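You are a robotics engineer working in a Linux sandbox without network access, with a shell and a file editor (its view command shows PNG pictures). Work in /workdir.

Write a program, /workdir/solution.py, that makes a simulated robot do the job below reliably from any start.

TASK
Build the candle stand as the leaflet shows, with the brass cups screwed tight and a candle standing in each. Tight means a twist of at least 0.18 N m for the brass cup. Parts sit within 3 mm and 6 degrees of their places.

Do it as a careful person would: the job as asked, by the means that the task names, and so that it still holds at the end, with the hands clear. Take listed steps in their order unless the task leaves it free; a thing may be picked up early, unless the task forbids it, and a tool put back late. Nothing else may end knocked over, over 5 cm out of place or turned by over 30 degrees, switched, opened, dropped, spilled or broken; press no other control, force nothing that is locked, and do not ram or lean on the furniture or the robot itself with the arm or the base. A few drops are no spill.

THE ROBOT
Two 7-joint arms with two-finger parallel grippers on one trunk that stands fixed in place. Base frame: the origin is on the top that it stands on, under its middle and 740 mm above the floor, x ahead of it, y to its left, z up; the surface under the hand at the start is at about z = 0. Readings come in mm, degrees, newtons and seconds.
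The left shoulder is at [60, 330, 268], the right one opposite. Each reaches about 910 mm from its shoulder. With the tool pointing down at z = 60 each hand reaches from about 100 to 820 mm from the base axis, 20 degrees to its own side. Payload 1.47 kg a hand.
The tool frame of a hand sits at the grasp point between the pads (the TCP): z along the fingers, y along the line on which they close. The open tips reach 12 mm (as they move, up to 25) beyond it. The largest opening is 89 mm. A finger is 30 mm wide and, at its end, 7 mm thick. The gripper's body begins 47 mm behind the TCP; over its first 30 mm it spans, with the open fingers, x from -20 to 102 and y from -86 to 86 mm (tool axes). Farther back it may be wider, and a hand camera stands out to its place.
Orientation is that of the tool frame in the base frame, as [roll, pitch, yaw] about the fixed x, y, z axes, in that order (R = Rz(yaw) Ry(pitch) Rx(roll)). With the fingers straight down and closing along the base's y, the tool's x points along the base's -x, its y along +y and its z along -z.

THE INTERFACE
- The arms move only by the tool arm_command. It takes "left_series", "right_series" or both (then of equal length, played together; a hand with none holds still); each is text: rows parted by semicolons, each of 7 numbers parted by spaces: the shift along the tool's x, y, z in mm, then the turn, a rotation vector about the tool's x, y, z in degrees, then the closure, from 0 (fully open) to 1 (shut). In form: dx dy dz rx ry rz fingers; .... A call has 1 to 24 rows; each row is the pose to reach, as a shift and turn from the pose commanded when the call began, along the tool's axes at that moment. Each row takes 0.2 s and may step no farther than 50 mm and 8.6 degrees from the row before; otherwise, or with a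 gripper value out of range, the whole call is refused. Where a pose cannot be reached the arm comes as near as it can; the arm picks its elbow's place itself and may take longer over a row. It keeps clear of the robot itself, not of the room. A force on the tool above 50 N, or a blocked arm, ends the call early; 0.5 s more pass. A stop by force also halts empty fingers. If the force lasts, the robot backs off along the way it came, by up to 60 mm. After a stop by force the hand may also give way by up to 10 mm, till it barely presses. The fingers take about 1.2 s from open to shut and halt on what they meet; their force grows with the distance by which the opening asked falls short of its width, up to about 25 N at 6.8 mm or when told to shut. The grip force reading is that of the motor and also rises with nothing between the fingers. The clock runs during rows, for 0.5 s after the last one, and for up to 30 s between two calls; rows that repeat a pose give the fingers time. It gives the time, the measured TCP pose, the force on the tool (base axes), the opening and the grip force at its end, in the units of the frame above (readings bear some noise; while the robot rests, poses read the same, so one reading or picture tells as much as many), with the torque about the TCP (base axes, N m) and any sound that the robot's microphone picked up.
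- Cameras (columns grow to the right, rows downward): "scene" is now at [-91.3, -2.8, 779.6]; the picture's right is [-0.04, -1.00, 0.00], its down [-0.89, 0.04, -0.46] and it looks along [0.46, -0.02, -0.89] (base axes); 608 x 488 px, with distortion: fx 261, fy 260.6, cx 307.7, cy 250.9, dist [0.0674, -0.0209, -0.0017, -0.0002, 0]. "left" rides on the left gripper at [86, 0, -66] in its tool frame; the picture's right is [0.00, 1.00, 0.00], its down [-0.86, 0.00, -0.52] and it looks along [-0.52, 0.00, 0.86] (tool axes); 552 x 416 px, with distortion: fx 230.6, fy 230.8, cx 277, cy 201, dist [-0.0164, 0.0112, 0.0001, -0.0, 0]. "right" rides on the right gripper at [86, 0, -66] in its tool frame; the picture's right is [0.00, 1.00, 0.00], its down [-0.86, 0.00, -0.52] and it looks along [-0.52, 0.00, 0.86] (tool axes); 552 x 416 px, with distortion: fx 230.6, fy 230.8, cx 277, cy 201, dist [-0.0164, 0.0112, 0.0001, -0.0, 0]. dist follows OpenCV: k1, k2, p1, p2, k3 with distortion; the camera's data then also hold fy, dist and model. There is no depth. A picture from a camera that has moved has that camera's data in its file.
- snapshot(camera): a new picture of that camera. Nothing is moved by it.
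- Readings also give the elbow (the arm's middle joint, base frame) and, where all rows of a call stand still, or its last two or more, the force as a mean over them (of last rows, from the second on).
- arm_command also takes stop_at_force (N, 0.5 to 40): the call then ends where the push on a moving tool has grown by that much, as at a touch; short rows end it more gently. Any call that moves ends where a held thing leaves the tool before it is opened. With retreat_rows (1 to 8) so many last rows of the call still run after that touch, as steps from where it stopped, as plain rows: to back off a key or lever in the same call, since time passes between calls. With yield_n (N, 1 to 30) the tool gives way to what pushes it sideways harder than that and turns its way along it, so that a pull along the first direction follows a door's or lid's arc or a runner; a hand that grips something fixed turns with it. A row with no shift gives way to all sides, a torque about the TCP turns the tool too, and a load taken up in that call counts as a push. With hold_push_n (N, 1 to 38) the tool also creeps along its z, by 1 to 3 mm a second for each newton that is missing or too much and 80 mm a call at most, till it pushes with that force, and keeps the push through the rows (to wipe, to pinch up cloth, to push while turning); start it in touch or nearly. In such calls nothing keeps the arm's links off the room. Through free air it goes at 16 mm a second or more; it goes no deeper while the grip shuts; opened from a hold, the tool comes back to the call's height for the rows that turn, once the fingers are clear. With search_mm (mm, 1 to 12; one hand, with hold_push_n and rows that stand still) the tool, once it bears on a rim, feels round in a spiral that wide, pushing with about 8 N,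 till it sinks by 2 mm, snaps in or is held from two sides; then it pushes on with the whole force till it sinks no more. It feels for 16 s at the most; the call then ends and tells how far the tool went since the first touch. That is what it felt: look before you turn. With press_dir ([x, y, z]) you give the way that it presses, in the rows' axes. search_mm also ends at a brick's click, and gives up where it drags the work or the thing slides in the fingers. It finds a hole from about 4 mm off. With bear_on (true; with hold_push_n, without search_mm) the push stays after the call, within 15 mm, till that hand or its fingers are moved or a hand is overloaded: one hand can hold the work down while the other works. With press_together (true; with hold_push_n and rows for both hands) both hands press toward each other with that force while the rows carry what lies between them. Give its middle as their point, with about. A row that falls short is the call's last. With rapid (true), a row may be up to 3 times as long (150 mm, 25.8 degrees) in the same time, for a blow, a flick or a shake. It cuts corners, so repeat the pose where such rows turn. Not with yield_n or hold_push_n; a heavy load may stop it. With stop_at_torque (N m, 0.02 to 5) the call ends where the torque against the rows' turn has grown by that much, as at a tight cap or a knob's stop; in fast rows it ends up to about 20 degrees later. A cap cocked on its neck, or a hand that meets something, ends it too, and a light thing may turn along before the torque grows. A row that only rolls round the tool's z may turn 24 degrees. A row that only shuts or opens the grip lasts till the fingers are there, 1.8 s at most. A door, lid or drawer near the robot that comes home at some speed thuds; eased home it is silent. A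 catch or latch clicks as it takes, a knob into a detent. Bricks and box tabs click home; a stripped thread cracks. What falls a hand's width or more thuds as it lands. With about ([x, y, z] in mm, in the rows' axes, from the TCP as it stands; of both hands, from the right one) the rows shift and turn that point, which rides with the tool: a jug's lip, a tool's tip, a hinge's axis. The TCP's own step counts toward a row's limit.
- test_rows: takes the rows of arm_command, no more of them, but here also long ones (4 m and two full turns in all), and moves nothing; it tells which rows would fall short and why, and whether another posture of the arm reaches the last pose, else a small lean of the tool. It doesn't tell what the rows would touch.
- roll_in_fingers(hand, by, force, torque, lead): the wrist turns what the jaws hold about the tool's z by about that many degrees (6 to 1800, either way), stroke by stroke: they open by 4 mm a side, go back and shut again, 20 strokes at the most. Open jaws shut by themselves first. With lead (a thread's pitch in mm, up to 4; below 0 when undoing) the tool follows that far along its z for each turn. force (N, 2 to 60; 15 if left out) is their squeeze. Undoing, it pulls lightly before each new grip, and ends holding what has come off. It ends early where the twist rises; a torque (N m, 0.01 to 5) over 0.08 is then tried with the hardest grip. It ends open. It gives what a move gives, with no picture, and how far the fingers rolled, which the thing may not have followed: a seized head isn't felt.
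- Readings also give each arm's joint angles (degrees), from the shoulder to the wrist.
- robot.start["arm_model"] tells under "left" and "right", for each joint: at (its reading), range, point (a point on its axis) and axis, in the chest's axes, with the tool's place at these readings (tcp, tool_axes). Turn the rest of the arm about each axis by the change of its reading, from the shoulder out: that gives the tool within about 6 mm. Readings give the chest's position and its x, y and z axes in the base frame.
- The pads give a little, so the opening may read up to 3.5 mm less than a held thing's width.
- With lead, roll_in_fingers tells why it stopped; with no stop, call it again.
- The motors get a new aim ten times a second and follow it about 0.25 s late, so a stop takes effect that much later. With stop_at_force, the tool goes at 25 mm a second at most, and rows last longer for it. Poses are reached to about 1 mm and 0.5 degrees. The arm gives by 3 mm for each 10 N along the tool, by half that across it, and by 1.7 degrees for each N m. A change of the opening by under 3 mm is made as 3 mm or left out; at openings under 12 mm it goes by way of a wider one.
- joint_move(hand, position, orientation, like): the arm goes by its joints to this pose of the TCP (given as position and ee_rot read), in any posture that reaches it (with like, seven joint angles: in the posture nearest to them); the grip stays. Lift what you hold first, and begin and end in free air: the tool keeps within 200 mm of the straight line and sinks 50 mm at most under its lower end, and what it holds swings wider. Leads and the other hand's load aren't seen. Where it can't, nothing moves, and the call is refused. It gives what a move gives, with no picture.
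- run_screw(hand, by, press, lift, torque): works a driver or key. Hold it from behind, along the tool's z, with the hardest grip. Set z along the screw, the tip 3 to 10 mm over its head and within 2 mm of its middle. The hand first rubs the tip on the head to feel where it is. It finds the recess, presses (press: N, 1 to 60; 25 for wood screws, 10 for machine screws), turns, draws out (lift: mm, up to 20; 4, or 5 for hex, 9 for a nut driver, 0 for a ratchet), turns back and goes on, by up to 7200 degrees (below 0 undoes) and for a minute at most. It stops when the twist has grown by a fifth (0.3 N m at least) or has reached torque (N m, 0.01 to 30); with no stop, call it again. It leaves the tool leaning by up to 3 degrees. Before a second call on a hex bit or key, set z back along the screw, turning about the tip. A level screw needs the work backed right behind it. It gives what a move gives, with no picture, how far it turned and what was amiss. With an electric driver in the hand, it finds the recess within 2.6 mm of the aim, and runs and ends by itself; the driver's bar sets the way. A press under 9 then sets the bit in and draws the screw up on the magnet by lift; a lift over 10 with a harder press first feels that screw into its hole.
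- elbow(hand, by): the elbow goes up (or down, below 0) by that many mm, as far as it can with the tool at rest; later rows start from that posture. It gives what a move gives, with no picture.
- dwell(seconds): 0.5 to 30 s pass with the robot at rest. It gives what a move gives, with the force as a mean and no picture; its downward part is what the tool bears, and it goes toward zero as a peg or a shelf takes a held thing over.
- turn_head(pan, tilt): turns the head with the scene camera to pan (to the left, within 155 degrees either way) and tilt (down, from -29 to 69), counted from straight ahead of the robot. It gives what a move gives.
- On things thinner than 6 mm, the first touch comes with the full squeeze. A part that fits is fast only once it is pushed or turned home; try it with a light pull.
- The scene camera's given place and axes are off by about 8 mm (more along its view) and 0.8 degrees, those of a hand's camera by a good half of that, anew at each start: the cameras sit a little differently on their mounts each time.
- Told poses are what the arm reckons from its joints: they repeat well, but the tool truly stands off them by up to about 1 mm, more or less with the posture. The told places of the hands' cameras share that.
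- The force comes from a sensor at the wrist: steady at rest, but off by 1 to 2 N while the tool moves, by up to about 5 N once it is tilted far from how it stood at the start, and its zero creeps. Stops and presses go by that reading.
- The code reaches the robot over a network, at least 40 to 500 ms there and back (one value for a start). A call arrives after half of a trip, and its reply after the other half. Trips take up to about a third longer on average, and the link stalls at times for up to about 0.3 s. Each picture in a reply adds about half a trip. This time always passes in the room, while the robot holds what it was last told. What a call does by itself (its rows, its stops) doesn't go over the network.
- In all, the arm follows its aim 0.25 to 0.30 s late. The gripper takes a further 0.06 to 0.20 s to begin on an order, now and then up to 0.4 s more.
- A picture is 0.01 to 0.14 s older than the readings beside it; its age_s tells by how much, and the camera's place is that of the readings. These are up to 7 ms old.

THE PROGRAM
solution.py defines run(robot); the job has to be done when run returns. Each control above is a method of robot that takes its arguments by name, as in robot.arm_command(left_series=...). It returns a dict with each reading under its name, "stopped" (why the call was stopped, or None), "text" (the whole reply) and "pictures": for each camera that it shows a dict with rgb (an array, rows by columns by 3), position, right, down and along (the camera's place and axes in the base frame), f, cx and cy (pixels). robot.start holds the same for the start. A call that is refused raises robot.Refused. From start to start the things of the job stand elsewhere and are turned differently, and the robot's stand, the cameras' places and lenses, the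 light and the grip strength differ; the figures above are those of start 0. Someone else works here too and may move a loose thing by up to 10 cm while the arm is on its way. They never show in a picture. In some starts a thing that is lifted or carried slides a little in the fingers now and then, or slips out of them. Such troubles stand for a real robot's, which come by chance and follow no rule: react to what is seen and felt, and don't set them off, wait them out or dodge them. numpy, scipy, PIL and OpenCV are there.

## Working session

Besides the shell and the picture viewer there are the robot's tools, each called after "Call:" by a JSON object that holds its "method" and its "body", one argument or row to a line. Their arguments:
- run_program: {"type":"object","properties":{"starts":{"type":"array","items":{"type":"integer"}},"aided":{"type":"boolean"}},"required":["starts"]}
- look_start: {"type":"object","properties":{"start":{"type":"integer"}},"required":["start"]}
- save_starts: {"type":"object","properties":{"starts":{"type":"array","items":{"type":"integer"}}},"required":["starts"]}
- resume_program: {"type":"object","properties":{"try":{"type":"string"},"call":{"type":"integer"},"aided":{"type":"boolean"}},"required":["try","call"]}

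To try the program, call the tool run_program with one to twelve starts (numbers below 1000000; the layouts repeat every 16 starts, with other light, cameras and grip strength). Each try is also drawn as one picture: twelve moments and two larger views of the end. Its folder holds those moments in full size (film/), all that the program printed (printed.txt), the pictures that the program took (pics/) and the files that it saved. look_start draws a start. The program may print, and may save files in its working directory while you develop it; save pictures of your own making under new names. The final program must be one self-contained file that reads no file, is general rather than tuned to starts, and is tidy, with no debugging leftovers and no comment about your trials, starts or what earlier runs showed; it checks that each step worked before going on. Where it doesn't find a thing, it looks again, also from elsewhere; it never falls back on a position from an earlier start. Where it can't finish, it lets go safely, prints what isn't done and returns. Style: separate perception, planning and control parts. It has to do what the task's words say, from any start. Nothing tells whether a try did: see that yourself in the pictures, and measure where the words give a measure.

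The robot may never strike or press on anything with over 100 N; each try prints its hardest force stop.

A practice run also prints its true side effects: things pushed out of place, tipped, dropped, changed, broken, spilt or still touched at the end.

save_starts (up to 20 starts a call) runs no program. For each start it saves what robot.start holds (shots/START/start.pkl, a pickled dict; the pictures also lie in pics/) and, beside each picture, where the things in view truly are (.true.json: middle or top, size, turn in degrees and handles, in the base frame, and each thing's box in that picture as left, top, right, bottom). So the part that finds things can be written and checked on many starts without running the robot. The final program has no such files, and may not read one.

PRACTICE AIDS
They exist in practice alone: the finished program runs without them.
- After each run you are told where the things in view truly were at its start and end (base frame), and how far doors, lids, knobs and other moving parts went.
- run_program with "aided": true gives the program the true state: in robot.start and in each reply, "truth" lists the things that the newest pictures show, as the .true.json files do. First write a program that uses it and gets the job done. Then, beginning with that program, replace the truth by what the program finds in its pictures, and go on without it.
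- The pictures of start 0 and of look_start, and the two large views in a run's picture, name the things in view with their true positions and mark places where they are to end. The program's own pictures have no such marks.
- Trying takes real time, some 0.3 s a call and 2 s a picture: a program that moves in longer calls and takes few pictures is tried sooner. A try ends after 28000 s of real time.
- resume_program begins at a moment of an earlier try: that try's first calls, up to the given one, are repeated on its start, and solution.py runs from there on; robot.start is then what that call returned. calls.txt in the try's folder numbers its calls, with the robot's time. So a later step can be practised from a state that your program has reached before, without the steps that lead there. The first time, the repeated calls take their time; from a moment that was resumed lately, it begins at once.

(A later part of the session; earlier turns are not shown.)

Call:
{"method": "run_program", "body": {
  "starts": [0,1,2,3,5,7,8,9,11,12,13,15],
  "aided": true
}}

```text
start 0: the program ran to its end; ended at 91 s after 60 calls; force stops 0; side effects: none; picture: runs/006_start0/film.png
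truly, at the start (base frame, mm): candle stand base middle [306.0, 33.0, 83.0], turned -91.0 degrees; pine knob middle [441.0, 206.0, 26.0], turned 90.0 degrees; white ball middle [445.0, -123.0, 27.0], turned -44.0 degrees; pine knob middle [375.0, 378.0, 26.0], turned -29.0 degrees; grey disc middle [204.0, -231.0, 16.0], turned -90.0 degrees; white ball middle [375.0, -365.0, 27.0], turned 177.0 degrees; grey disc middle [279.0, 242.0, 19.0], turned 176.0 degrees; pine knob middle [163.0, -64.0, 17.0], turned 148.0 degrees; white ball middle [112.0, 86.0, 19.0], turned -120.0 degrees; red candle middle [509.0, -199.0, 68.0], turned -91.0 degrees; red candle middle [508.0, -259.0, 68.0], turned -91.0 degrees; red candle middle [508.0, -319.0, 68.0], turned -91.0 degrees; brass cup middle [423.0, 137.0, 27.0], turned 108.0 degrees; brass cup middle [485.0, 97.0, 27.0], turned 8.0 degrees; brass cup middle [513.0, 184.0, 27.0], turned -174.0 degrees; candle stand work board middle [391.0, 33.0, 15.0], turned -91.0 degrees
truly, at the end (base frame, mm): candle stand base middle [306.0, 33.0, 83.0], turned -91.0 degrees; white ball middle [445.0, -123.0, 27.0], turned -44.0 degrees; pine knob middle [375.0, 378.0, 26.0], turned -29.0 degrees; grey disc middle [204.0, -231.0, 16.0], turned -90.0 degrees; white ball middle [375.0, -365.0, 27.0], turned 177.0 degrees; grey disc middle [279.0, 242.0, 19.0], turned 176.0 degrees; pine knob middle [163.0, -64.0, 17.0], turned 148.0 degrees; white ball middle [112.0, 86.0, 19.0], turned -120.0 degrees; red candle middle [509.0, -199.0, 68.0], turned -91.0 degrees; red candle middle [508.0, -259.0, 68.0], turned -91.0 degrees; red candle middle [508.0, -319.0, 68.0], turned -91.0 degrees; candle stand work board middle [391.0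, 33.0, 15.0], turned -91.0 degrees
begin 09:19:42

start 1: the program ran to its end; ended at 65 s after 43 calls; force stops 0; side effects: none; picture: runs/006_start1/film.png
truly, at the start (base frame, mm): candle stand base middle [139.0, 16.0, 81.0], turned -107.0 degrees; pine knob middle [336.0, -111.0, 26.0], turned 5.0 degrees; white ball middle [431.0, -128.0, 27.0], turned 12.0 degrees; pine knob middle [352.0, 239.0, 26.0], turned 131.0 degrees; grey disc middle [243.0, -316.0, 19.0], turned 46.0 degrees; white ball middle [393.0, -270.0, 27.0], turned 170.0 degrees; grey disc middle [223.0, 361.0, 19.0], turned 39.0 degrees; pine knob middle [-22.0, 102.0, 17.0], turned 74.0 degrees; white ball middle [269.0, -93.0, 27.0], turned 18.0 degrees; red candle middle [457.0, -254.0, 68.0], turned -90.0 degrees; red candle middle [457.0, -314.0, 68.0], turned -90.0 degrees; red candle middle [457.0, -374.0, 68.0], turned -90.0 degrees; brass cup middle [374.0, 80.0, 27.0], turned -151.0 degrees; brass cup middle [419.0, 192.0, 27.0], turned 81.0 degrees; brass cup middle [433.0, -26.0, 27.0], turned 158.0 degrees; candle stand work board middle [337.0, -24.0, 15.0], turned -90.0 degrees
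truly, at the end (base frame, mm): candle stand base middle [139.0, 16.0, 81.0], turned -107.0 degrees; pine knob middle [336.0, -111.0, 26.0], turned 5.0 degrees; white ball middle [431.0, -128.0, 27.0], turned 12.0 degrees; pine knob middle [352.0, 239.0, 26.0], turned 131.0 degrees; grey disc middle [243.0, -316.0, 19.0], turned 46.0 degrees; white ball middle [393.0, -270.0, 27.0], turned 170.0 degrees; grey disc middle [223.0, 361.0, 19.0], turned 39.0 degrees; pine knob middle [-22.0, 102.0, 17.0], turned 74.0 degrees; white ball middle [269.0, -93.0, 27.0], turned 18.0 degrees; red candle middle [457.0, -254.0, 68.0], turned -90.0 degrees; red candle middle [457.0, -314.0, 68.0], turned -90.0 degrees; red candle middle [457.0, -374.0, 68.0], turned -90.0 degrees; brass cup middle [374.0, 80.0, 27.0], turned -151.0 degrees; brass cup middle [419.0, 192.0, 27.0], turned 81.0 degrees; brass cup middle [433.0, -26.0, 27.0], turned 158.0 degrees
begin 09:19:42

start 2: the program ran to its end; ended at 62 s after 43 calls; force stops 0; side effects: none; picture: runs/006_start2/film.png
truly, at the start (base frame, mm): candle stand base middle [302.0, -74.0, 83.0], turned -90.0 degrees; pine knob middle [396.0, 72.0, 26.0], turned 129.0 degrees; white ball middle [543.0, -94.0, 27.0], turned -160.0 degrees; pine knob middle [376.0, 189.0, 26.0], turned -16.0 degrees; grey disc middle [200.0, -61.0, 15.0], turned -112.0 degrees; white ball middle [352.0, -410.0, 27.0], turned 30.0 degrees; grey disc middle [304.0, 304.0, 19.0], turned -115.0 degrees; pine knob middle [248.0, 158.0, 26.0], turned -179.0 degrees; white ball middle [95.0, -244.0, 18.0], turned -172.0 degrees; red candle middle [507.0, -304.0, 68.0], turned -90.0 degrees; red candle middle [507.0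, -364.0, 68.0], turned -90.0 degrees; red candle middle [507.0, -424.0, 68.0], turned -90.0 degrees; brass cup middle [504.0, -256.0, 27.0], turned 73.0 degrees; brass cup middle [510.0, 63.0, 27.0], turned 64.0 degrees; brass cup middle [434.0, -59.0, 27.0], turned 28.0 degrees; candle stand work board middle [387.0, -74.0, 15.0], turned -90.0 degrees
truly, at the end (base frame, mm): candle stand base middle [302.0, -74.0, 83.0], turned -90.0 degrees; pine knob middle [396.0, 72.0, 26.0], turned 129.0 degrees; white ball middle [543.0, -94.0, 27.0], turned -160.0 degrees; pine knob middle [376.0, 189.0, 26.0], turned -16.0 degrees; grey disc middle [200.0, -61.0, 15.0], turned -112.0 degrees; white ball middle [352.0, -410.0, 27.0], turned 30.0 degrees; grey disc middle [304.0, 304.0, 19.0], turned -115.0 degrees; pine knob middle [248.0, 158.0, 26.0], turned -179.0 degrees; white ball middle [95.0, -244.0, 18.0], turned -172.0 degrees; red candle middle [507.0, -304.0, 68.0], turned -90.0 degrees; red candle middle [507.0, -364.0, 68.0], turned -90.0 degrees; red candle middle [507.0, -424.0, 68.0], turned -90.0 degrees; brass cup middle [504.0, -256.0, 27.0], turned 73.0 degrees; brass cup middle [510.0, 63.0, 27.0], turned 64.0 degrees; brass cup middle [434.0, -59.0, 27.0], turned 28.0 degrees; candle stand work board middle [387.0, -74.0, 15.0], turned -90.0 degrees
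begin 09:19:40

start 3: the program ran to its end; ended at 73 s after 43 calls; force stops 0; side effects: none; picture: runs/006_start3/film.png
truly, at the start (base frame, mm): candle stand base middle [305.0, -105.0, 83.0], turned -7.0 degrees; pine knob middle [349.0, 187.0, 26.0], turned -61.0 degrees; white ball middle [473.0, -203.0, 27.0], turned 13.0 degrees; pine knob middle [375.0, 292.0, 26.0], turned 51.0 degrees; grey disc middle [205.0, -354.0, 17.0], turned 61.0 degrees; white ball middle [419.0, -403.0, 27.0], turned 9.0 degrees; grey disc middle [204.0, 47.0, 16.0], turned -61.0 degrees; pine knob middle [100.0, 43.0, 17.0], turned 153.0 degrees; white ball middle [303.0, -370.0, 27.0], turned -163.0 degrees; red candle middle [507.0, -254.0, 68.0], turned -90.0 degrees; red candle middle [507.0, -314.0, 68.0], turned -90.0 degrees; red candle middle [507.0, -374.0, 68.0], turned -90.0 degrees; brass cup middle [487.0, 115.0, 27.0], turned -167.0 degrees; brass cup middle [377.0, -212.0, 27.0], turned -111.0 degrees; brass cup middle [507.0, -84.0, 27.0], turned -128.0 degrees; candle stand work board middle [387.0, -24.0, 15.0], turned -90.0 degrees
truly, at the end (base frame, mm): candle stand base middle [305.0, -105.0, 83.0], turned -7.0 degrees; pine knob middle [349.0, 187.0, 26.0], turned -61.0 degrees; white ball middle [473.0, -203.0, 27.0], turned 13.0 degrees; pine knob middle [375.0, 292.0, 26.0], turned 51.0 degrees; grey disc middle [205.0, -354.0, 17.0], turned 61.0 degrees; white ball middle [419.0, -403.0, 27.0], turned 9.0 degrees; grey disc middle [204.0, 47.0, 16.0], turned -61.0 degrees; pine knob middle [100.0, 43.0, 17.0], turned 153.0 degrees; white ball middle [303.0, -370.0, 27.0], turned -163.0 degrees; red candle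 middle [507.0, -254.0, 68.0], turned -90.0 degrees; red candle middle [507.0, -314.0, 68.0], turned -90.0 degrees; red candle middle [507.0, -374.0, 68.0], turned -90.0 degrees; brass cup middle [487.0, 115.0, 27.0], turned -167.0 degrees; brass cup middle [377.0, -212.0, 27.0], turned -111.0 degrees; brass cup middle [507.0, -84.0, 27.0], turned -128.0 degrees
begin 09:18:58

start 5: the program ran to its end; ended at 64 s after 43 calls; force stops 0; side effects: none; picture: runs/006_start5/film.png
truly, at the start (base frame, mm): candle stand base middle [238.0, -5.0, 83.0], turned 112.0 degrees; pine knob middle [463.0, 176.0, 26.0], turned 7.0 degrees; white ball middle [458.0, -23.0, 27.0], turned 157.0 degrees; pine knob middle [419.0, 277.0, 26.0], turned -102.0 degrees; grey disc middle [249.0, -292.0, 19.0], turned 61.0 degrees; white ball middle [552.0, -458.0, 27.0], turned 72.0 degrees; grey disc middle [144.0, 210.0, 10.0], turned -8.0 degrees; pine knob middle [199.0, 319.0, 21.0], turned 65.0 degrees; white ball middle [263.0, -417.0, 27.0], turned 162.0 degrees; red candle middle [507.0, -254.0, 68.0], turned -90.0 degrees; red candle middle [507.0, -314.0, 68.0], turned -90.0 degrees; red candle middle [507.0, -374.0, 68.0], turned -90.0 degrees; brass cup middle [526.0, -170.0, 27.0], turned -134.0 degrees; brass cup middle [482.0, 50.0, 27.0], turned -139.0 degrees; brass cup middle [530.0, -18.0, 27.0], turned -159.0 degrees; candle stand work board middle [387.0, -24.0, 15.0], turned -90.0 degrees
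truly, at the end (base frame, mm): candle stand base middle [238.0, -5.0, 83.0], turned 112.0 degrees; pine knob middle [463.0, 176.0, 26.0], turned 7.0 degrees; white ball middle [458.0, -23.0, 27.0], turned 157.0 degrees; pine knob middle [419.0, 277.0, 26.0], turned -102.0 degrees; grey disc middle [249.0, -292.0, 19.0], turned 61.0 degrees; white ball middle [552.0, -458.0, 27.0], turned 72.0 degrees; grey disc middle [144.0, 210.0, 10.0], turned -8.0 degrees; pine knob middle [199.0, 319.0, 21.0], turned 65.0 degrees; white ball middle [263.0, -417.0, 27.0], turned 162.0 degrees; red candle middle [507.0, -254.0, 68.0], turned -90.0 degrees; red candle middle [507.0, -314.0, 68.0], turned -90.0 degrees; red candle middle [507.0, -374.0, 68.0], turned -90.0 degrees; brass cup middle [526.0, -170.0, 27.0], turned -134.0 degrees; brass cup middle [482.0, 50.0, 27.0], turned -139.0 degrees; brass cup middle [530.0, -18.0, 27.0], turned -159.0 degrees
begin 09:20:22

start 7: the program ran to its end; ended at 61 s after 43 calls; force stops 0; side effects: none; picture: runs/006_start7/film.png
truly, at the start (base frame, mm): candle stand base middle [252.0, 76.0, 83.0], turned -90.0 degrees; pine knob middle [425.0, 155.0, 26.0], turned 6.0 degrees; white ball middle [447.0, -93.0, 27.0], turned 28.0 degrees; pine knob middle [374.0, 396.0, 26.0], turned 167.0 degrees; grey disc middle [103.0, 22.0, 10.0], turned 58.0 degrees; white ball middle [402.0, -207.0, 27.0], turned -21.0 degrees; grey disc middle [250.0, 337.0, 19.0], turned 149.0 degrees; pine knob middle [113.0, 180.0, 17.0], turned 66.0 degrees; white ball middle [62.0, -146.0, 18.0], turned 110.0 degrees; red candle middle [457.0, -154.0, 68.0], turned -90.0 degrees; red candle middle [457.0, -214.0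, 68.0], turned -90.0 degrees; red candle middle [457.0, -274.0, 68.0], turned -90.0 degrees; brass cup middle [371.0, 251.0, 27.0], turned -158.0 degrees; brass cup middle [365.0, -36.0, 27.0], turned 163.0 degrees; brass cup middle [447.0, 94.0, 27.0], turned 42.0 degrees; candle stand leaflet middle [624.0, 95.0, 133.0], turned -90.0 degrees
truly, at the end (base frame, mm): candle stand base middle [252.0, 76.0, 83.0], turned -90.0 degrees; pine knob middle [425.0, 155.0, 26.0], turned 6.0 degrees; white ball middle [447.0, -93.0, 27.0], turned 28.0 degrees; pine knob middle [374.0, 396.0, 26.0], turned 167.0 degrees; grey disc middle [103.0, 22.0, 10.0], turned 58.0 degrees; white ball middle [402.0, -207.0, 27.0], turned -21.0 degrees; grey disc middle [250.0, 337.0, 19.0], turned 149.0 degrees; pine knob middle [113.0, 180.0, 17.0], turned 66.0 degrees; white ball middle [62.0, -146.0, 18.0], turned 110.0 degrees; red candle middle [457.0, -154.0, 68.0], turned -90.0 degrees; red candle middle [457.0, -214.0, 68.0], turned -90.0 degrees; red candle middle [457.0, -274.0, 68.0], turned -90.0 degrees; brass cup middle [371.0, 251.0, 27.0], turned -158.0 degrees; brass cup middle [365.0, -36.0, 27.0], turned 163.0 degrees; brass cup middle [447.0, 94.0, 27.0], turned 42.0 degrees; candle stand work board middle [337.0, 76.0, 15.0], turned -90.0 degrees
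begin 09:19:41

start 8: the program ran to its end; ended at 65 s after 43 calls; force stops 0; side effects: none; picture: runs/006_start8/film.png
truly, at the start (base frame, mm): candle stand base middle [252.0, -74.0, 83.0], turned -90.0 degrees; pine knob middle [475.0, 91.0, 26.0], turned -99.0 degrees; white ball middle [422.0, -62.0, 27.0], turned -89.0 degrees; pine knob middle [328.0, 189.0, 26.0], turned -45.0 degrees; grey disc middle [150.0, -47.0, 15.0], turned -176.0 degrees; white ball middle [480.0, -495.0, 27.0], turned 154.0 degrees; grey disc middle [173.0, 268.0, 19.0], turned 144.0 degrees; pine knob middle [183.0, 124.0, 26.0], turned -34.0 degrees; white ball middle [199.0, -418.0, 27.0], turned 76.0 degrees; red candle middle [457.0, -304.0, 68.0], turned -90.0 degrees; red candle middle [457.0, -364.0, 68.0], turned -90.0 degrees; red candle middle [457.0, -424.0, 68.0], turned -90.0 degrees; brass cup middle [500.0, -205.0, 27.0], turned 8.0 degrees; brass cup middle [381.0, 49.0, 27.0], turned -92.0 degrees; brass cup middle [414.0, -137.0, 27.0], turned -38.0 degrees; candle stand work board middle [337.0, -74.0, 15.0], turned -90.0 degrees
truly, at the end (base frame, mm): candle stand base middle [252.0, -74.0, 83.0], turned -90.0 degrees; pine knob middle [475.0, 91.0, 26.0], turned -99.0 degrees; white ball middle [422.0, -62.0, 27.0], turned -89.0 degrees; pine knob middle [328.0, 189.0, 26.0], turned -45.0 degrees; grey disc middle [150.0, -47.0, 15.0], turned -176.0 degrees; white ball middle [480.0, -495.0, 27.0], turned 154.0 degrees; grey disc middle [173.0, 268.0, 19.0], turned 144.0 degrees; pine knob middle [183.0, 124.0, 26.0], turned -34.0 degrees; white ball middle [199.0, -418.0, 27.0], turned 76.0 degrees; red candle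 middle [457.0, -304.0, 68.0], turned -90.0 degrees; red candle middle [457.0, -364.0, 68.0], turned -90.0 degrees; red candle middle [457.0, -424.0, 68.0], turned -90.0 degrees; brass cup middle [500.0, -205.0, 27.0], turned 8.0 degrees; brass cup middle [381.0, 49.0, 27.0], turned -92.0 degrees; brass cup middle [414.0, -137.0, 27.0], turned -38.0 degrees; candle stand work board middle [337.0, -74.0, 15.0], turned -90.0 degrees
begin 09:20:23

start 9: the program ran to its end; ended at 69 s after 43 calls; force stops 0; side effects: none; picture: runs/006_start9/film.png
truly, at the start (base frame, mm): candle stand base middle [167.0, -23.0, 83.0], turned 110.0 degrees; pine knob middle [324.0, -20.0, 26.0], turned -158.0 degrees; white ball middle [337.0, -229.0, 27.0], turned 60.0 degrees; pine knob middle [306.0, 312.0, 26.0], turned -172.0 degrees; grey disc middle [232.0, -450.0, 19.0], turned 84.0 degrees; white ball middle [600.0, -303.0, 19.0], turned -90.0 degrees; grey disc middle [195.0, 290.0, 19.0], turned -36.0 degrees; pine knob middle [43.0, 233.0, 17.0], turned -5.0 degrees; red candle middle [454.0, -275.0, 68.0], turned -90.0 degrees; red candle middle [454.0, -335.0, 68.0], turned -90.0 degrees; red candle middle [453.0, -395.0, 68.0], turned -90.0 degrees; brass cup middle [484.0, -53.0, 27.0], turned -10.0 degrees; brass cup middle [440.0, 40.0, 27.0], turned -173.0 degrees; brass cup middle [442.0, -173.0, 27.0], turned -113.0 degrees; candle stand leaflet middle [632.0, -24.0, 133.0], turned -90.0 degrees; candle stand work board middle [335.0, -44.0, 15.0], turned -90.0 degrees
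truly, at the end (base frame, mm): candle stand base middle [167.0, -23.0, 83.0], turned 110.0 degrees; pine knob middle [324.0, -20.0, 26.0], turned -158.0 degrees; white ball middle [337.0, -229.0, 27.0], turned 60.0 degrees; pine knob middle [306.0, 312.0, 26.0], turned -172.0 degrees; grey disc middle [232.0, -450.0, 19.0], turned 84.0 degrees; white ball middle [600.0, -303.0, 19.0], turned -90.0 degrees; grey disc middle [195.0, 290.0, 19.0], turned -36.0 degrees; pine knob middle [43.0, 233.0, 17.0], turned -5.0 degrees; white ball middle [165.0, -419.0, 27.0], turned -73.0 degrees; red candle middle [454.0, -275.0, 68.0], turned -90.0 degrees; red candle middle [454.0, -335.0, 68.0], turned -90.0 degrees; red candle middle [453.0, -395.0, 68.0], turned -90.0 degrees; brass cup middle [484.0, -53.0, 27.0], turned -10.0 degrees; brass cup middle [440.0, 40.0, 27.0], turned -173.0 degrees; brass cup middle [442.0, -173.0, 27.0], turned -113.0 degrees
begin 09:20:22

start 11: the program ran to its end; ended at 76 s after 43 calls; force stops 0; side effects: none; picture: runs/006_start11/film.png
truly, at the start (base frame, mm): candle stand base middle [324.0, -166.0, 83.0], turned 79.0 degrees; pine knob middle [457.0, 35.0, 26.0], turned 116.0 degrees; white ball middle [475.0, -90.0, 27.0], turned -83.0 degrees; pine knob middle [429.0, 201.0, 26.0], turned 131.0 degrees; grey disc middle [131.0, -137.0, 10.0], turned 9.0 degrees; white ball middle [419.0, -371.0, 27.0], turned -19.0 degrees; grey disc middle [161.0, 28.0, 10.0], turned 50.0 degrees; pine knob middle [82.0, 119.0, 17.0], turned -28.0 degrees; white ball middle [176.0, -340.0, 19.0], turned 138.0 degrees; red candle middle [507.0, -254.0, 68.0], turned -90.0 degrees; red candle middle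 [507.0, -314.0, 68.0], turned -90.0 degrees; red candle middle [507.0, -374.0, 68.0], turned -90.0 degrees; brass cup middle [406.0, 108.0, 27.0], turned 12.0 degrees; brass cup middle [546.0, 55.0, 27.0], turned -69.0 degrees; brass cup middle [526.0, -167.0, 27.0], turned -173.0 degrees; candle stand work board middle [387.0, -24.0, 15.0], turned -90.0 degrees
truly, at the end (base frame, mm): candle stand base middle [324.0, -166.0, 83.0], turned 79.0 degrees; pine knob middle [457.0, 35.0, 26.0], turned 116.0 degrees; white ball middle [475.0, -90.0, 27.0], turned -83.0 degrees; pine knob middle [429.0, 201.0, 26.0], turned 131.0 degrees; grey disc middle [131.0, -137.0, 10.0], turned 9.0 degrees; white ball middle [419.0, -371.0, 27.0], turned -19.0 degrees; grey disc middle [161.0, 28.0, 10.0], turned 50.0 degrees; pine knob middle [82.0, 119.0, 17.0], turned -28.0 degrees; white ball middle [176.0, -340.0, 19.0], turned 138.0 degrees; red candle middle [507.0, -254.0, 68.0], turned -90.0 degrees; red candle middle [507.0, -314.0, 68.0], turned -90.0 degrees; red candle middle [507.0, -374.0, 68.0], turned -90.0 degrees; brass cup middle [406.0, 108.0, 27.0], turned 12.0 degrees; brass cup middle [546.0, 55.0, 27.0], turned -69.0 degrees; brass cup middle [526.0, -167.0, 27.0], turned -173.0 degrees
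begin 09:18:58

start 12: the program ran to its end; ended at 74 s after 43 calls; force stops 0; side effects: none; picture: runs/006_start12/film.png
truly, at the start (base frame, mm): candle stand base middle [268.0, 49.0, 83.0], turned 70.0 degrees; pine knob middle [406.0, 212.0, 26.0], turned -54.0 degrees; white ball middle [502.0, -103.0, 27.0], turned 44.0 degrees; pine knob middle [422.0, 327.0, 26.0], turned 106.0 degrees; grey disc middle [265.0, -305.0, 19.0], turned -170.0 degrees; white ball middle [406.0, -222.0, 27.0], turned 70.0 degrees; grey disc middle [227.0, 411.0, 19.0], turned -14.0 degrees; pine knob middle [151.0, 251.0, 17.0], turned 120.0 degrees; white ball middle [88.0, -51.0, 18.0], turned -67.0 degrees; red candle middle [512.0, -196.0, 68.0], turned -90.0 degrees; red candle middle [512.0, -256.0, 68.0], turned -90.0 degrees; red candle middle [513.0, -316.0, 68.0], turned -90.0 degrees; brass cup middle [421.0, -65.0, 27.0], turned -89.0 degrees; brass cup middle [473.0, 165.0, 27.0], turned -19.0 degrees; brass cup middle [491.0, 8.0, 27.0], turned 40.0 degrees; candle stand work board middle [391.0, 33.0, 15.0], turned -90.0 degrees
truly, at the end (base frame, mm): candle stand base middle [268.0, 49.0, 83.0], turned 70.0 degrees; pine knob middle [406.0, 212.0, 26.0], turned -54.0 degrees; white ball middle [502.0, -103.0, 27.0], turned 44.0 degrees; pine knob middle [422.0, 327.0, 26.0], turned 106.0 degrees; grey disc middle [265.0, -305.0, 19.0], turned -170.0 degrees; white ball middle [406.0, -222.0, 27.0], turned 70.0 degrees; grey disc middle [227.0, 411.0, 19.0], turned -14.0 degrees; pine knob middle [151.0, 251.0, 17.0], turned 120.0 degrees; white ball middle [88.0, -51.0, 18.0], turned -67.0 degrees; red candle middle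 [512.0, -196.0, 68.0], turned -90.0 degrees; red candle middle [512.0, -256.0, 68.0], turned -90.0 degrees; red candle middle [513.0, -316.0, 68.0], turned -90.0 degrees; brass cup middle [421.0, -65.0, 27.0], turned -89.0 degrees; brass cup middle [473.0, 165.0, 27.0], turned -19.0 degrees; brass cup middle [491.0, 8.0, 27.0], turned 40.0 degrees
begin 09:20:21

start 13: the program ran to its end; ended at 71 s after 43 calls; force stops 0; side effects: none; picture: runs/006_start13/film.png
truly, at the start (base frame, mm): candle stand base middle [238.0, -37.0, 83.0], turned 66.0 degrees; pine knob middle [497.0, 8.0, 26.0], turned 0.0 degrees; white ball middle [381.0, -44.0, 27.0], turned -83.0 degrees; pine knob middle [340.0, 355.0, 26.0], turned 129.0 degrees; grey disc middle [223.0, -398.0, 19.0], turned -30.0 degrees; white ball middle [359.0, -337.0, 27.0], turned 8.0 degrees; grey disc middle [55.0, 85.0, 10.0], turned -100.0 degrees; pine knob middle [255.0, 256.0, 26.0], turned 168.0 degrees; white ball middle [297.0, -422.0, 27.0], turned 77.0 degrees; red candle middle [509.0, -254.0, 68.0], turned -90.0 degrees; red candle middle [510.0, -314.0, 68.0], turned -90.0 degrees; red candle middle [510.0, -374.0, 68.0], turned -90.0 degrees; brass cup middle [450.0, -131.0, 27.0], turned -40.0 degrees; brass cup middle [541.0, -107.0, 27.0], turned -156.0 degrees; brass cup middle [535.0, 72.0, 27.0], turned 136.0 degrees; candle stand work board middle [389.0, -24.0, 15.0], turned -90.0 degrees
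truly, at the end (base frame, mm): candle stand base middle [238.0, -37.0, 83.0], turned 66.0 degrees; pine knob middle [497.0, 8.0, 26.0], turned 0.0 degrees; white ball middle [381.0, -44.0, 27.0], turned -83.0 degrees; pine knob middle [340.0, 355.0, 26.0], turned 129.0 degrees; grey disc middle [223.0, -398.0, 19.0], turned -30.0 degrees; white ball middle [359.0, -337.0, 27.0], turned 8.0 degrees; grey disc middle [55.0, 85.0, 10.0], turned -100.0 degrees; pine knob middle [255.0, 256.0, 26.0], turned 168.0 degrees; white ball middle [297.0, -422.0, 27.0], turned 77.0 degrees; red candle middle [509.0, -254.0, 68.0], turned -90.0 degrees; red candle middle [510.0, -314.0, 68.0], turned -90.0 degrees; red candle middle [510.0, -374.0, 68.0], turned -90.0 degrees; brass cup middle [450.0, -131.0, 27.0], turned -40.0 degrees; brass cup middle [541.0, -107.0, 27.0], turned -156.0 degrees; brass cup middle [535.0, 72.0, 27.0], turned 136.0 degrees
begin 09:18:56

start 15: the program ran to its end; ended at 62 s after 43 calls; force stops 0; side effects: none; picture: runs/006_start15/film.png
truly, at the start (base frame, mm): candle stand base middle [316.0, -26.0, 83.0], turned -90.0 degrees; pine knob middle [513.0, -100.0, 26.0], turned -8.0 degrees; white ball middle [475.0, -189.0, 27.0], turned 174.0 degrees; pine knob middle [368.0, 317.0, 26.0], turned -164.0 degrees; grey disc middle [218.0, -339.0, 19.0], turned 41.0 degrees; white ball middle [561.0, -419.0, 27.0], turned -85.0 degrees; grey disc middle [313.0, 195.0, 19.0], turned 3.0 degrees; pine knob middle [154.0, 220.0, 17.0], turned 42.0 degrees; white ball middle [130.0, -87.0, 18.0], turned 23.0 degrees; red candle middle [507.0, -254.0, 68.0], turned -90.0 degrees; red candle middle [507.0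, -314.0, 68.0], turned -90.0 degrees; red candle middle [507.0, -374.0, 68.0], turned -90.0 degrees; brass cup middle [496.0, 50.0, 27.0], turned -142.0 degrees; brass cup middle [397.0, 12.0, 27.0], turned -147.0 degrees; brass cup middle [444.0, -56.0, 27.0], turned 44.0 degrees; candle stand work board middle [387.0, -24.0, 15.0], turned -90.0 degrees
truly, at the end (base frame, mm): candle stand base middle [316.0, -26.0, 83.0], turned -90.0 degrees; pine knob middle [513.0, -100.0, 26.0], turned -8.0 degrees; white ball middle [475.0, -189.0, 27.0], turned 174.0 degrees; pine knob middle [368.0, 317.0, 26.0], turned -164.0 degrees; grey disc middle [218.0, -339.0, 19.0], turned 41.0 degrees; white ball middle [561.0, -419.0, 27.0], turned -85.0 degrees; grey disc middle [313.0, 195.0, 19.0], turned 3.0 degrees; pine knob middle [154.0, 220.0, 17.0], turned 42.0 degrees; white ball middle [130.0, -87.0, 18.0], turned 23.0 degrees; red candle middle [507.0, -254.0, 68.0], turned -90.0 degrees; red candle middle [507.0, -314.0, 68.0], turned -90.0 degrees; red candle middle [507.0, -374.0, 68.0], turned -90.0 degrees; brass cup middle [496.0, 50.0, 27.0], turned -142.0 degrees; brass cup middle [397.0, 12.0, 27.0], turned -147.0 degrees; brass cup middle [444.0, -56.0, 27.0], turned 44.0 degrees
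begin 09:18:56
```

```bash
cd /workdir; for d in runs/006*; do echo $d $(head -1 $d/printed.txt) $(tail -1 $(find $d -name out.txt) | cut -c1-20); done; ls runs/006_start0 runs/006_start0/pics | grep -v json | tr '\n' ' '
```

```text
runs/006_start0 begin 09:19:42 jm W151 t 90.7 p [18
runs/006_start1 begin 09:19:42 jm W121 t 64.6 p [33
runs/006_start11 begin 09:18:58 jm W137 t 76.3 p [34
runs/006_start12 begin 09:20:21 jm W114 t 74.2 p [34
runs/006_start13 begin 09:18:56 jm W132 t 70.7 p [33
runs/006_start15 begin 09:18:56 jm W123 t 61.6 p [33
runs/006_start2 begin 09:19:40 jm W111 t 62.3 p [33
runs/006_start3 begin 09:18:58 jm W138 t 73.2 p [33
runs/006_start5 begin 09:20:22 jm W106 t 63.9 p [33
runs/006_start7 begin 09:19:41 jm W114 t 61.3 p [33
runs/006_start8 begin 09:20:23 jm W106 t 65.0 p [33
runs/006_start9 begin 09:20:22 jm W110 t 69.4 p [34
runs/006_start0: calls.txt film film.png log.pkl out.txt pics printed.txt solution.py  runs/006_start0/pics: 000_left.png 000_right.png 000_scene.png 004_scene.png 006_right.png 008_right.png 011_right.png 014_right.png 016_right.png 019_right.png 022_right.png 026_right.png 031_left.png 033_left.png 036_left.png 038_left.png 040_left.png 043_left.png 046_left.png 050_left.png 057_left.png 059_left.png 062_left.png 064_left.png 068_left.png 071_left.png 074_left.png 
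```

```bash
cd /workdir; ls; ls dev; ls runs; cat dev/lib1.py; cat dev/t5.py
```

```text
dev
pics
runs
shots
solution.py
start0
ba0.py
k1.py
k2.py
k3.py
kin0.py
lib0.py
lib1.py
mont.py
ov0.py
ov1.py
scene_a.png
scene_b.png
scene_c.png
scene_d.png
t1.py
t2.py
t3.py
t4.py
t5.py
truth.py
v.png
v2.png
002_start0
003_start0
004_start0
005_start0
005_start14
005_start7
006_start0
006_start1
006_start11
006_start12
006_start13
006_start15
006_start2
006_start3
006_start5
006_start7
006_start8
006_start9
import numpy as np, time, pickle
from scipy.spatial.transform import Rotation as Rot
np.set_printoptions(precision=1,suppress=True,linewidth=200)
def rpy(a): return Rot.from_euler('xyz',a,degrees=True).as_matrix()
def Rz(a): return Rot.from_euler('z',a,degrees=True).as_matrix()
def Ry(a): return Rot.from_euler('y',a,degrees=True).as_matrix()
def Rx(a): return Rot.from_euler('x',a,degrees=True).as_matrix()
T0=time.time(); print('begin',time.strftime('%T'))
import sys; _so=sys.stdout; sys.stdout=open('out.txt','w',buffering=1)
DOWN=np.diag([-1.,1,-1])
def W(w): return float(np.clip(1-w/88.7,0,1))
class Kin:
    def __init__(s,m,chest):
        s.q0=np.radians(m['at']); s.lim=np.radians(m['range'])
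        s.pt=np.array(m['point'],float)+chest; s.ax=np.array(m['axis'],float); s.ax/=np.linalg.norm(s.ax,axis=1)[:,None]
        s.tcp=np.array(m['tcp'],float)+chest
        u,_,vt=np.linalg.svd(np.array(m['tool_axes'],float).T); s.R0=u@vt
    def fk(s,q):
        R=np.eye(3); t=np.zeros(3); P=[];A=[]
        for i in range(7):
            P.append(R@s.pt[i]+t); A.append(R@s.ax[i])
            Ri=Rot.from_rotvec(s.ax[i]*(q[i]-s.q0[i])).as_matrix()
            t=t+R@(s.pt[i]-Ri@s.pt[i]); R=R@Ri
        return R@s.tcp+t,R@s.R0,np.array(P),np.array(A)
    def ik(s,p,R,q,it=60):
        q=np.array(q,float)
        for _ in range(it):
            pp,RR,P,A=s.fk(q)
            e=np.r_[(p-pp)/300,Rot.from_matrix(R@RR.T).as_rotvec()]
            J=np.vstack([np.cross(A,pp-P).T/300,A.T])
            J=np.vstack([J,[0,0,1,0,0,0,0]]); e=np.r_[e,-q[2]]
            dq=np.linalg.solve(J.T@J+1e-4*np.eye(7),J.T@e)
            q+=dq*min(1,0.4/np.abs(dq).max())
            if np.abs(e).max()<1e-5: break
        q[6]=(q[6]+np.pi)%(2*np.pi)-np.pi
        return q,np.abs(e).max()
class Bot:
    def __init__(s,robot):
        s.r=robot; s.last=robot.start; s.grip={'left':0.,'right':0.}
        s.c={h:s.pose(h) for h in ('left','right')}
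        s.k={h:Kin(robot.start['arm_model'][h],np.array(robot.start['chest position'])) for h in ('left','right')}
    def pose(s,h): return np.array(s.last[h+'_position'],float),rpy(s.last[h+'_ee_rot'])
    def rows(s,h,p,R,g=None,step=45.,astep=8.):
        p0,R0=s.c[h]
        d=R0.T@(np.array(p,float)-p0); rv=Rot.from_matrix(R0.T@R).as_rotvec(degrees=True)
        n=int(max(1,np.ceil(np.linalg.norm(d)/step),np.ceil(np.linalg.norm(rv)/astep)))
        g=s.grip[h] if g is None else g
        return [list(d*k/n)+list(rv*k/n)+[g] for k in range(1,n+1)]
    def txt(s,rows): return '; '.join(' '.join(f'{v:.3f}' for v in r) for r in rows)
    def cmd(s,h,rows,**kw):
        s.last=s.r.arm_command(**{h+'_series':s.txt(rows)},**kw); s.grip[h]=rows[-1][6]
        p0,R0=s.c[h]; r=np.array(rows[-1])
        s.c[h]=(p0+R0@r[:3],R0@Rot.from_rotvec(r[3:6],degrees=True).as_matrix())
        if s.last['stopped'] or 'hold_push_n' in kw or 'yield_n' in kw: s.c[h]=s.pose(h)
        return s.last
    def move(s,h,p,R=None,g=None,step=45.,astep=8.,**kw):
        R=s.c[h][1] if R is None else R
        for _ in range(6):
            rows=s.rows(h,p,R,g,step,astep)
            s.cmd(h,rows[:24],**kw)
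            if len(rows)<=24 or s.last['stopped']: break
        return s.last
    def rel(s,h,d,**kw): return s.move(h,s.c[h][0]+d,**kw)
    def hand(s,h,w): return s.cmd(h,[[0]*6+[W(w)]])
    def jm(s,h,p,R):
        sg=1 if h=='right' else -1
        az=np.arctan2(p[1]+330*sg,p[0]-60)
        q,e=s.k[h].ik(np.array(p,float),R,[sg*az,0,0,2,0,1.2,0])
        s.last=s.r.joint_move(hand=h,position=[float(v) for v in p],orientation=[float(v) for v in Rot.from_matrix(R).as_euler('xyz',degrees=True)],like=[float(v) for v in np.degrees(q)])
        s.c[h]=(np.array(p,float),R); s.show(h,'jm')
    def extra(s):
        return [l.replace('the force on the tool changed by as much as was asked; the commanded pose now lies on the row\'s line, as far along as the tool got','FORCE') for l in s.last['text'].split('\n') if not l.startswith(('left_','right_','clock','chest','head','left joints','right joints'))]
    def show(s,h,tag=''):
        l=s.last; p,R=s.pose(h)
        print(tag,'W%.0f'%(time.time()-T0),'t',l['clock'],'p',p,'e',p-s.c[h][0],Rot.from_matrix(R@s.c[h][1].T).as_rotvec(degrees=True),'F',l[h+'_ft_force'],'T',l[h+'_torque'],'w',l[h+'_width'],l[h+'_gripper_force'],'q',np.round(l[h+'_joint angles']).astype(int),*s.extra())
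    def snap(s,c):
        r=s.r.snapshot(camera=c); s.truth=r.get('truth'); return r['pictures'][c]
    def tr(s,c,near):
        s.snap(c)
        for t in s.truth:
            if np.hypot(t['centre'][0]-near[0],t['centre'][1]-near[1])<60 or t['name'].endswith('base'): print('   TRUE',t['name'],t['centre'],t['yaw'],t['tilt'],{k:v for k,v in t.items() if k not in ('name','centre','yaw','tilt','size','foot_top_z','box')})
def survey_poses(h):
    s=1 if h=='right' else -1
    P=[((470,-330,320),180,0),((470,-70,320),180,0),((330,-110,290),200,-12),((400,-230,300),110,0),((400,-230,260),50,0),((400,-230,260),-90,0),((430,-200,200),180,20),((430,-200,230),150,-25)]
    return [([p[0],p[1]*s,p[2]],Rz(yaw*s)@Ry(-t)@DOWN) for p,yaw,t in P]
def park(h):
    s=1 if h=='right' else -1
    return [340,-400*s,300],Rz(180)@DOWN
def run(robot):
    b=Bot(robot); log=[]
    order=('right','left') if -robot.start['right_position'][1]>robot.start['left_position'][1] else ('left','right')
    for h in order: b.jm(h,*park(h))
    log.append(('scene',b.snap('scene'),b.truth))
    for h in ('right','left'):
        for k,(p,R) in enumerate(survey_poses(h)):
            b.jm(h,p,R)
            if k==6: b.hand(h,40)
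            if k==7: b.hand(h,20)
            log.append((h,b.snap(h),b.truth,b.last[h+'_position'],b.last[h+'_ee_rot'],b.last[h+'_width']))
        b.hand(h,88.7); b.jm(h,*park(h))
    if abs(robot.start['left_position'][1]-672.5)<3:
        b.jm('right',[400,-80,200],Rz(180)@DOWN)
        b.jm('left',[400,120,320],Rz(-90)@Ry(-50)@DOWN); b.snap('left')
        b.jm('right',[400,-80,200],Rz(90)@DOWN); b.snap('left')
        b.hand('right',55); b.snap('left'); b.hand('right',25); b.snap('left'); b.hand('right',88.7)
        b.jm('right',*park('right')); b.snap('left')
        b.jm('left',[330,200,260],Rz(180)@DOWN)
        b.jm('left',[200,130,190],Rz(-140)@Ry(-25)@DOWN); b.snap('left')
        b.jm('left',[190,0,220],Rz(180)@DOWN); b.snap('left')
    for e in log: e[1].pop('rgb')
    pickle.dump(log,open('log.pkl','wb'))
```

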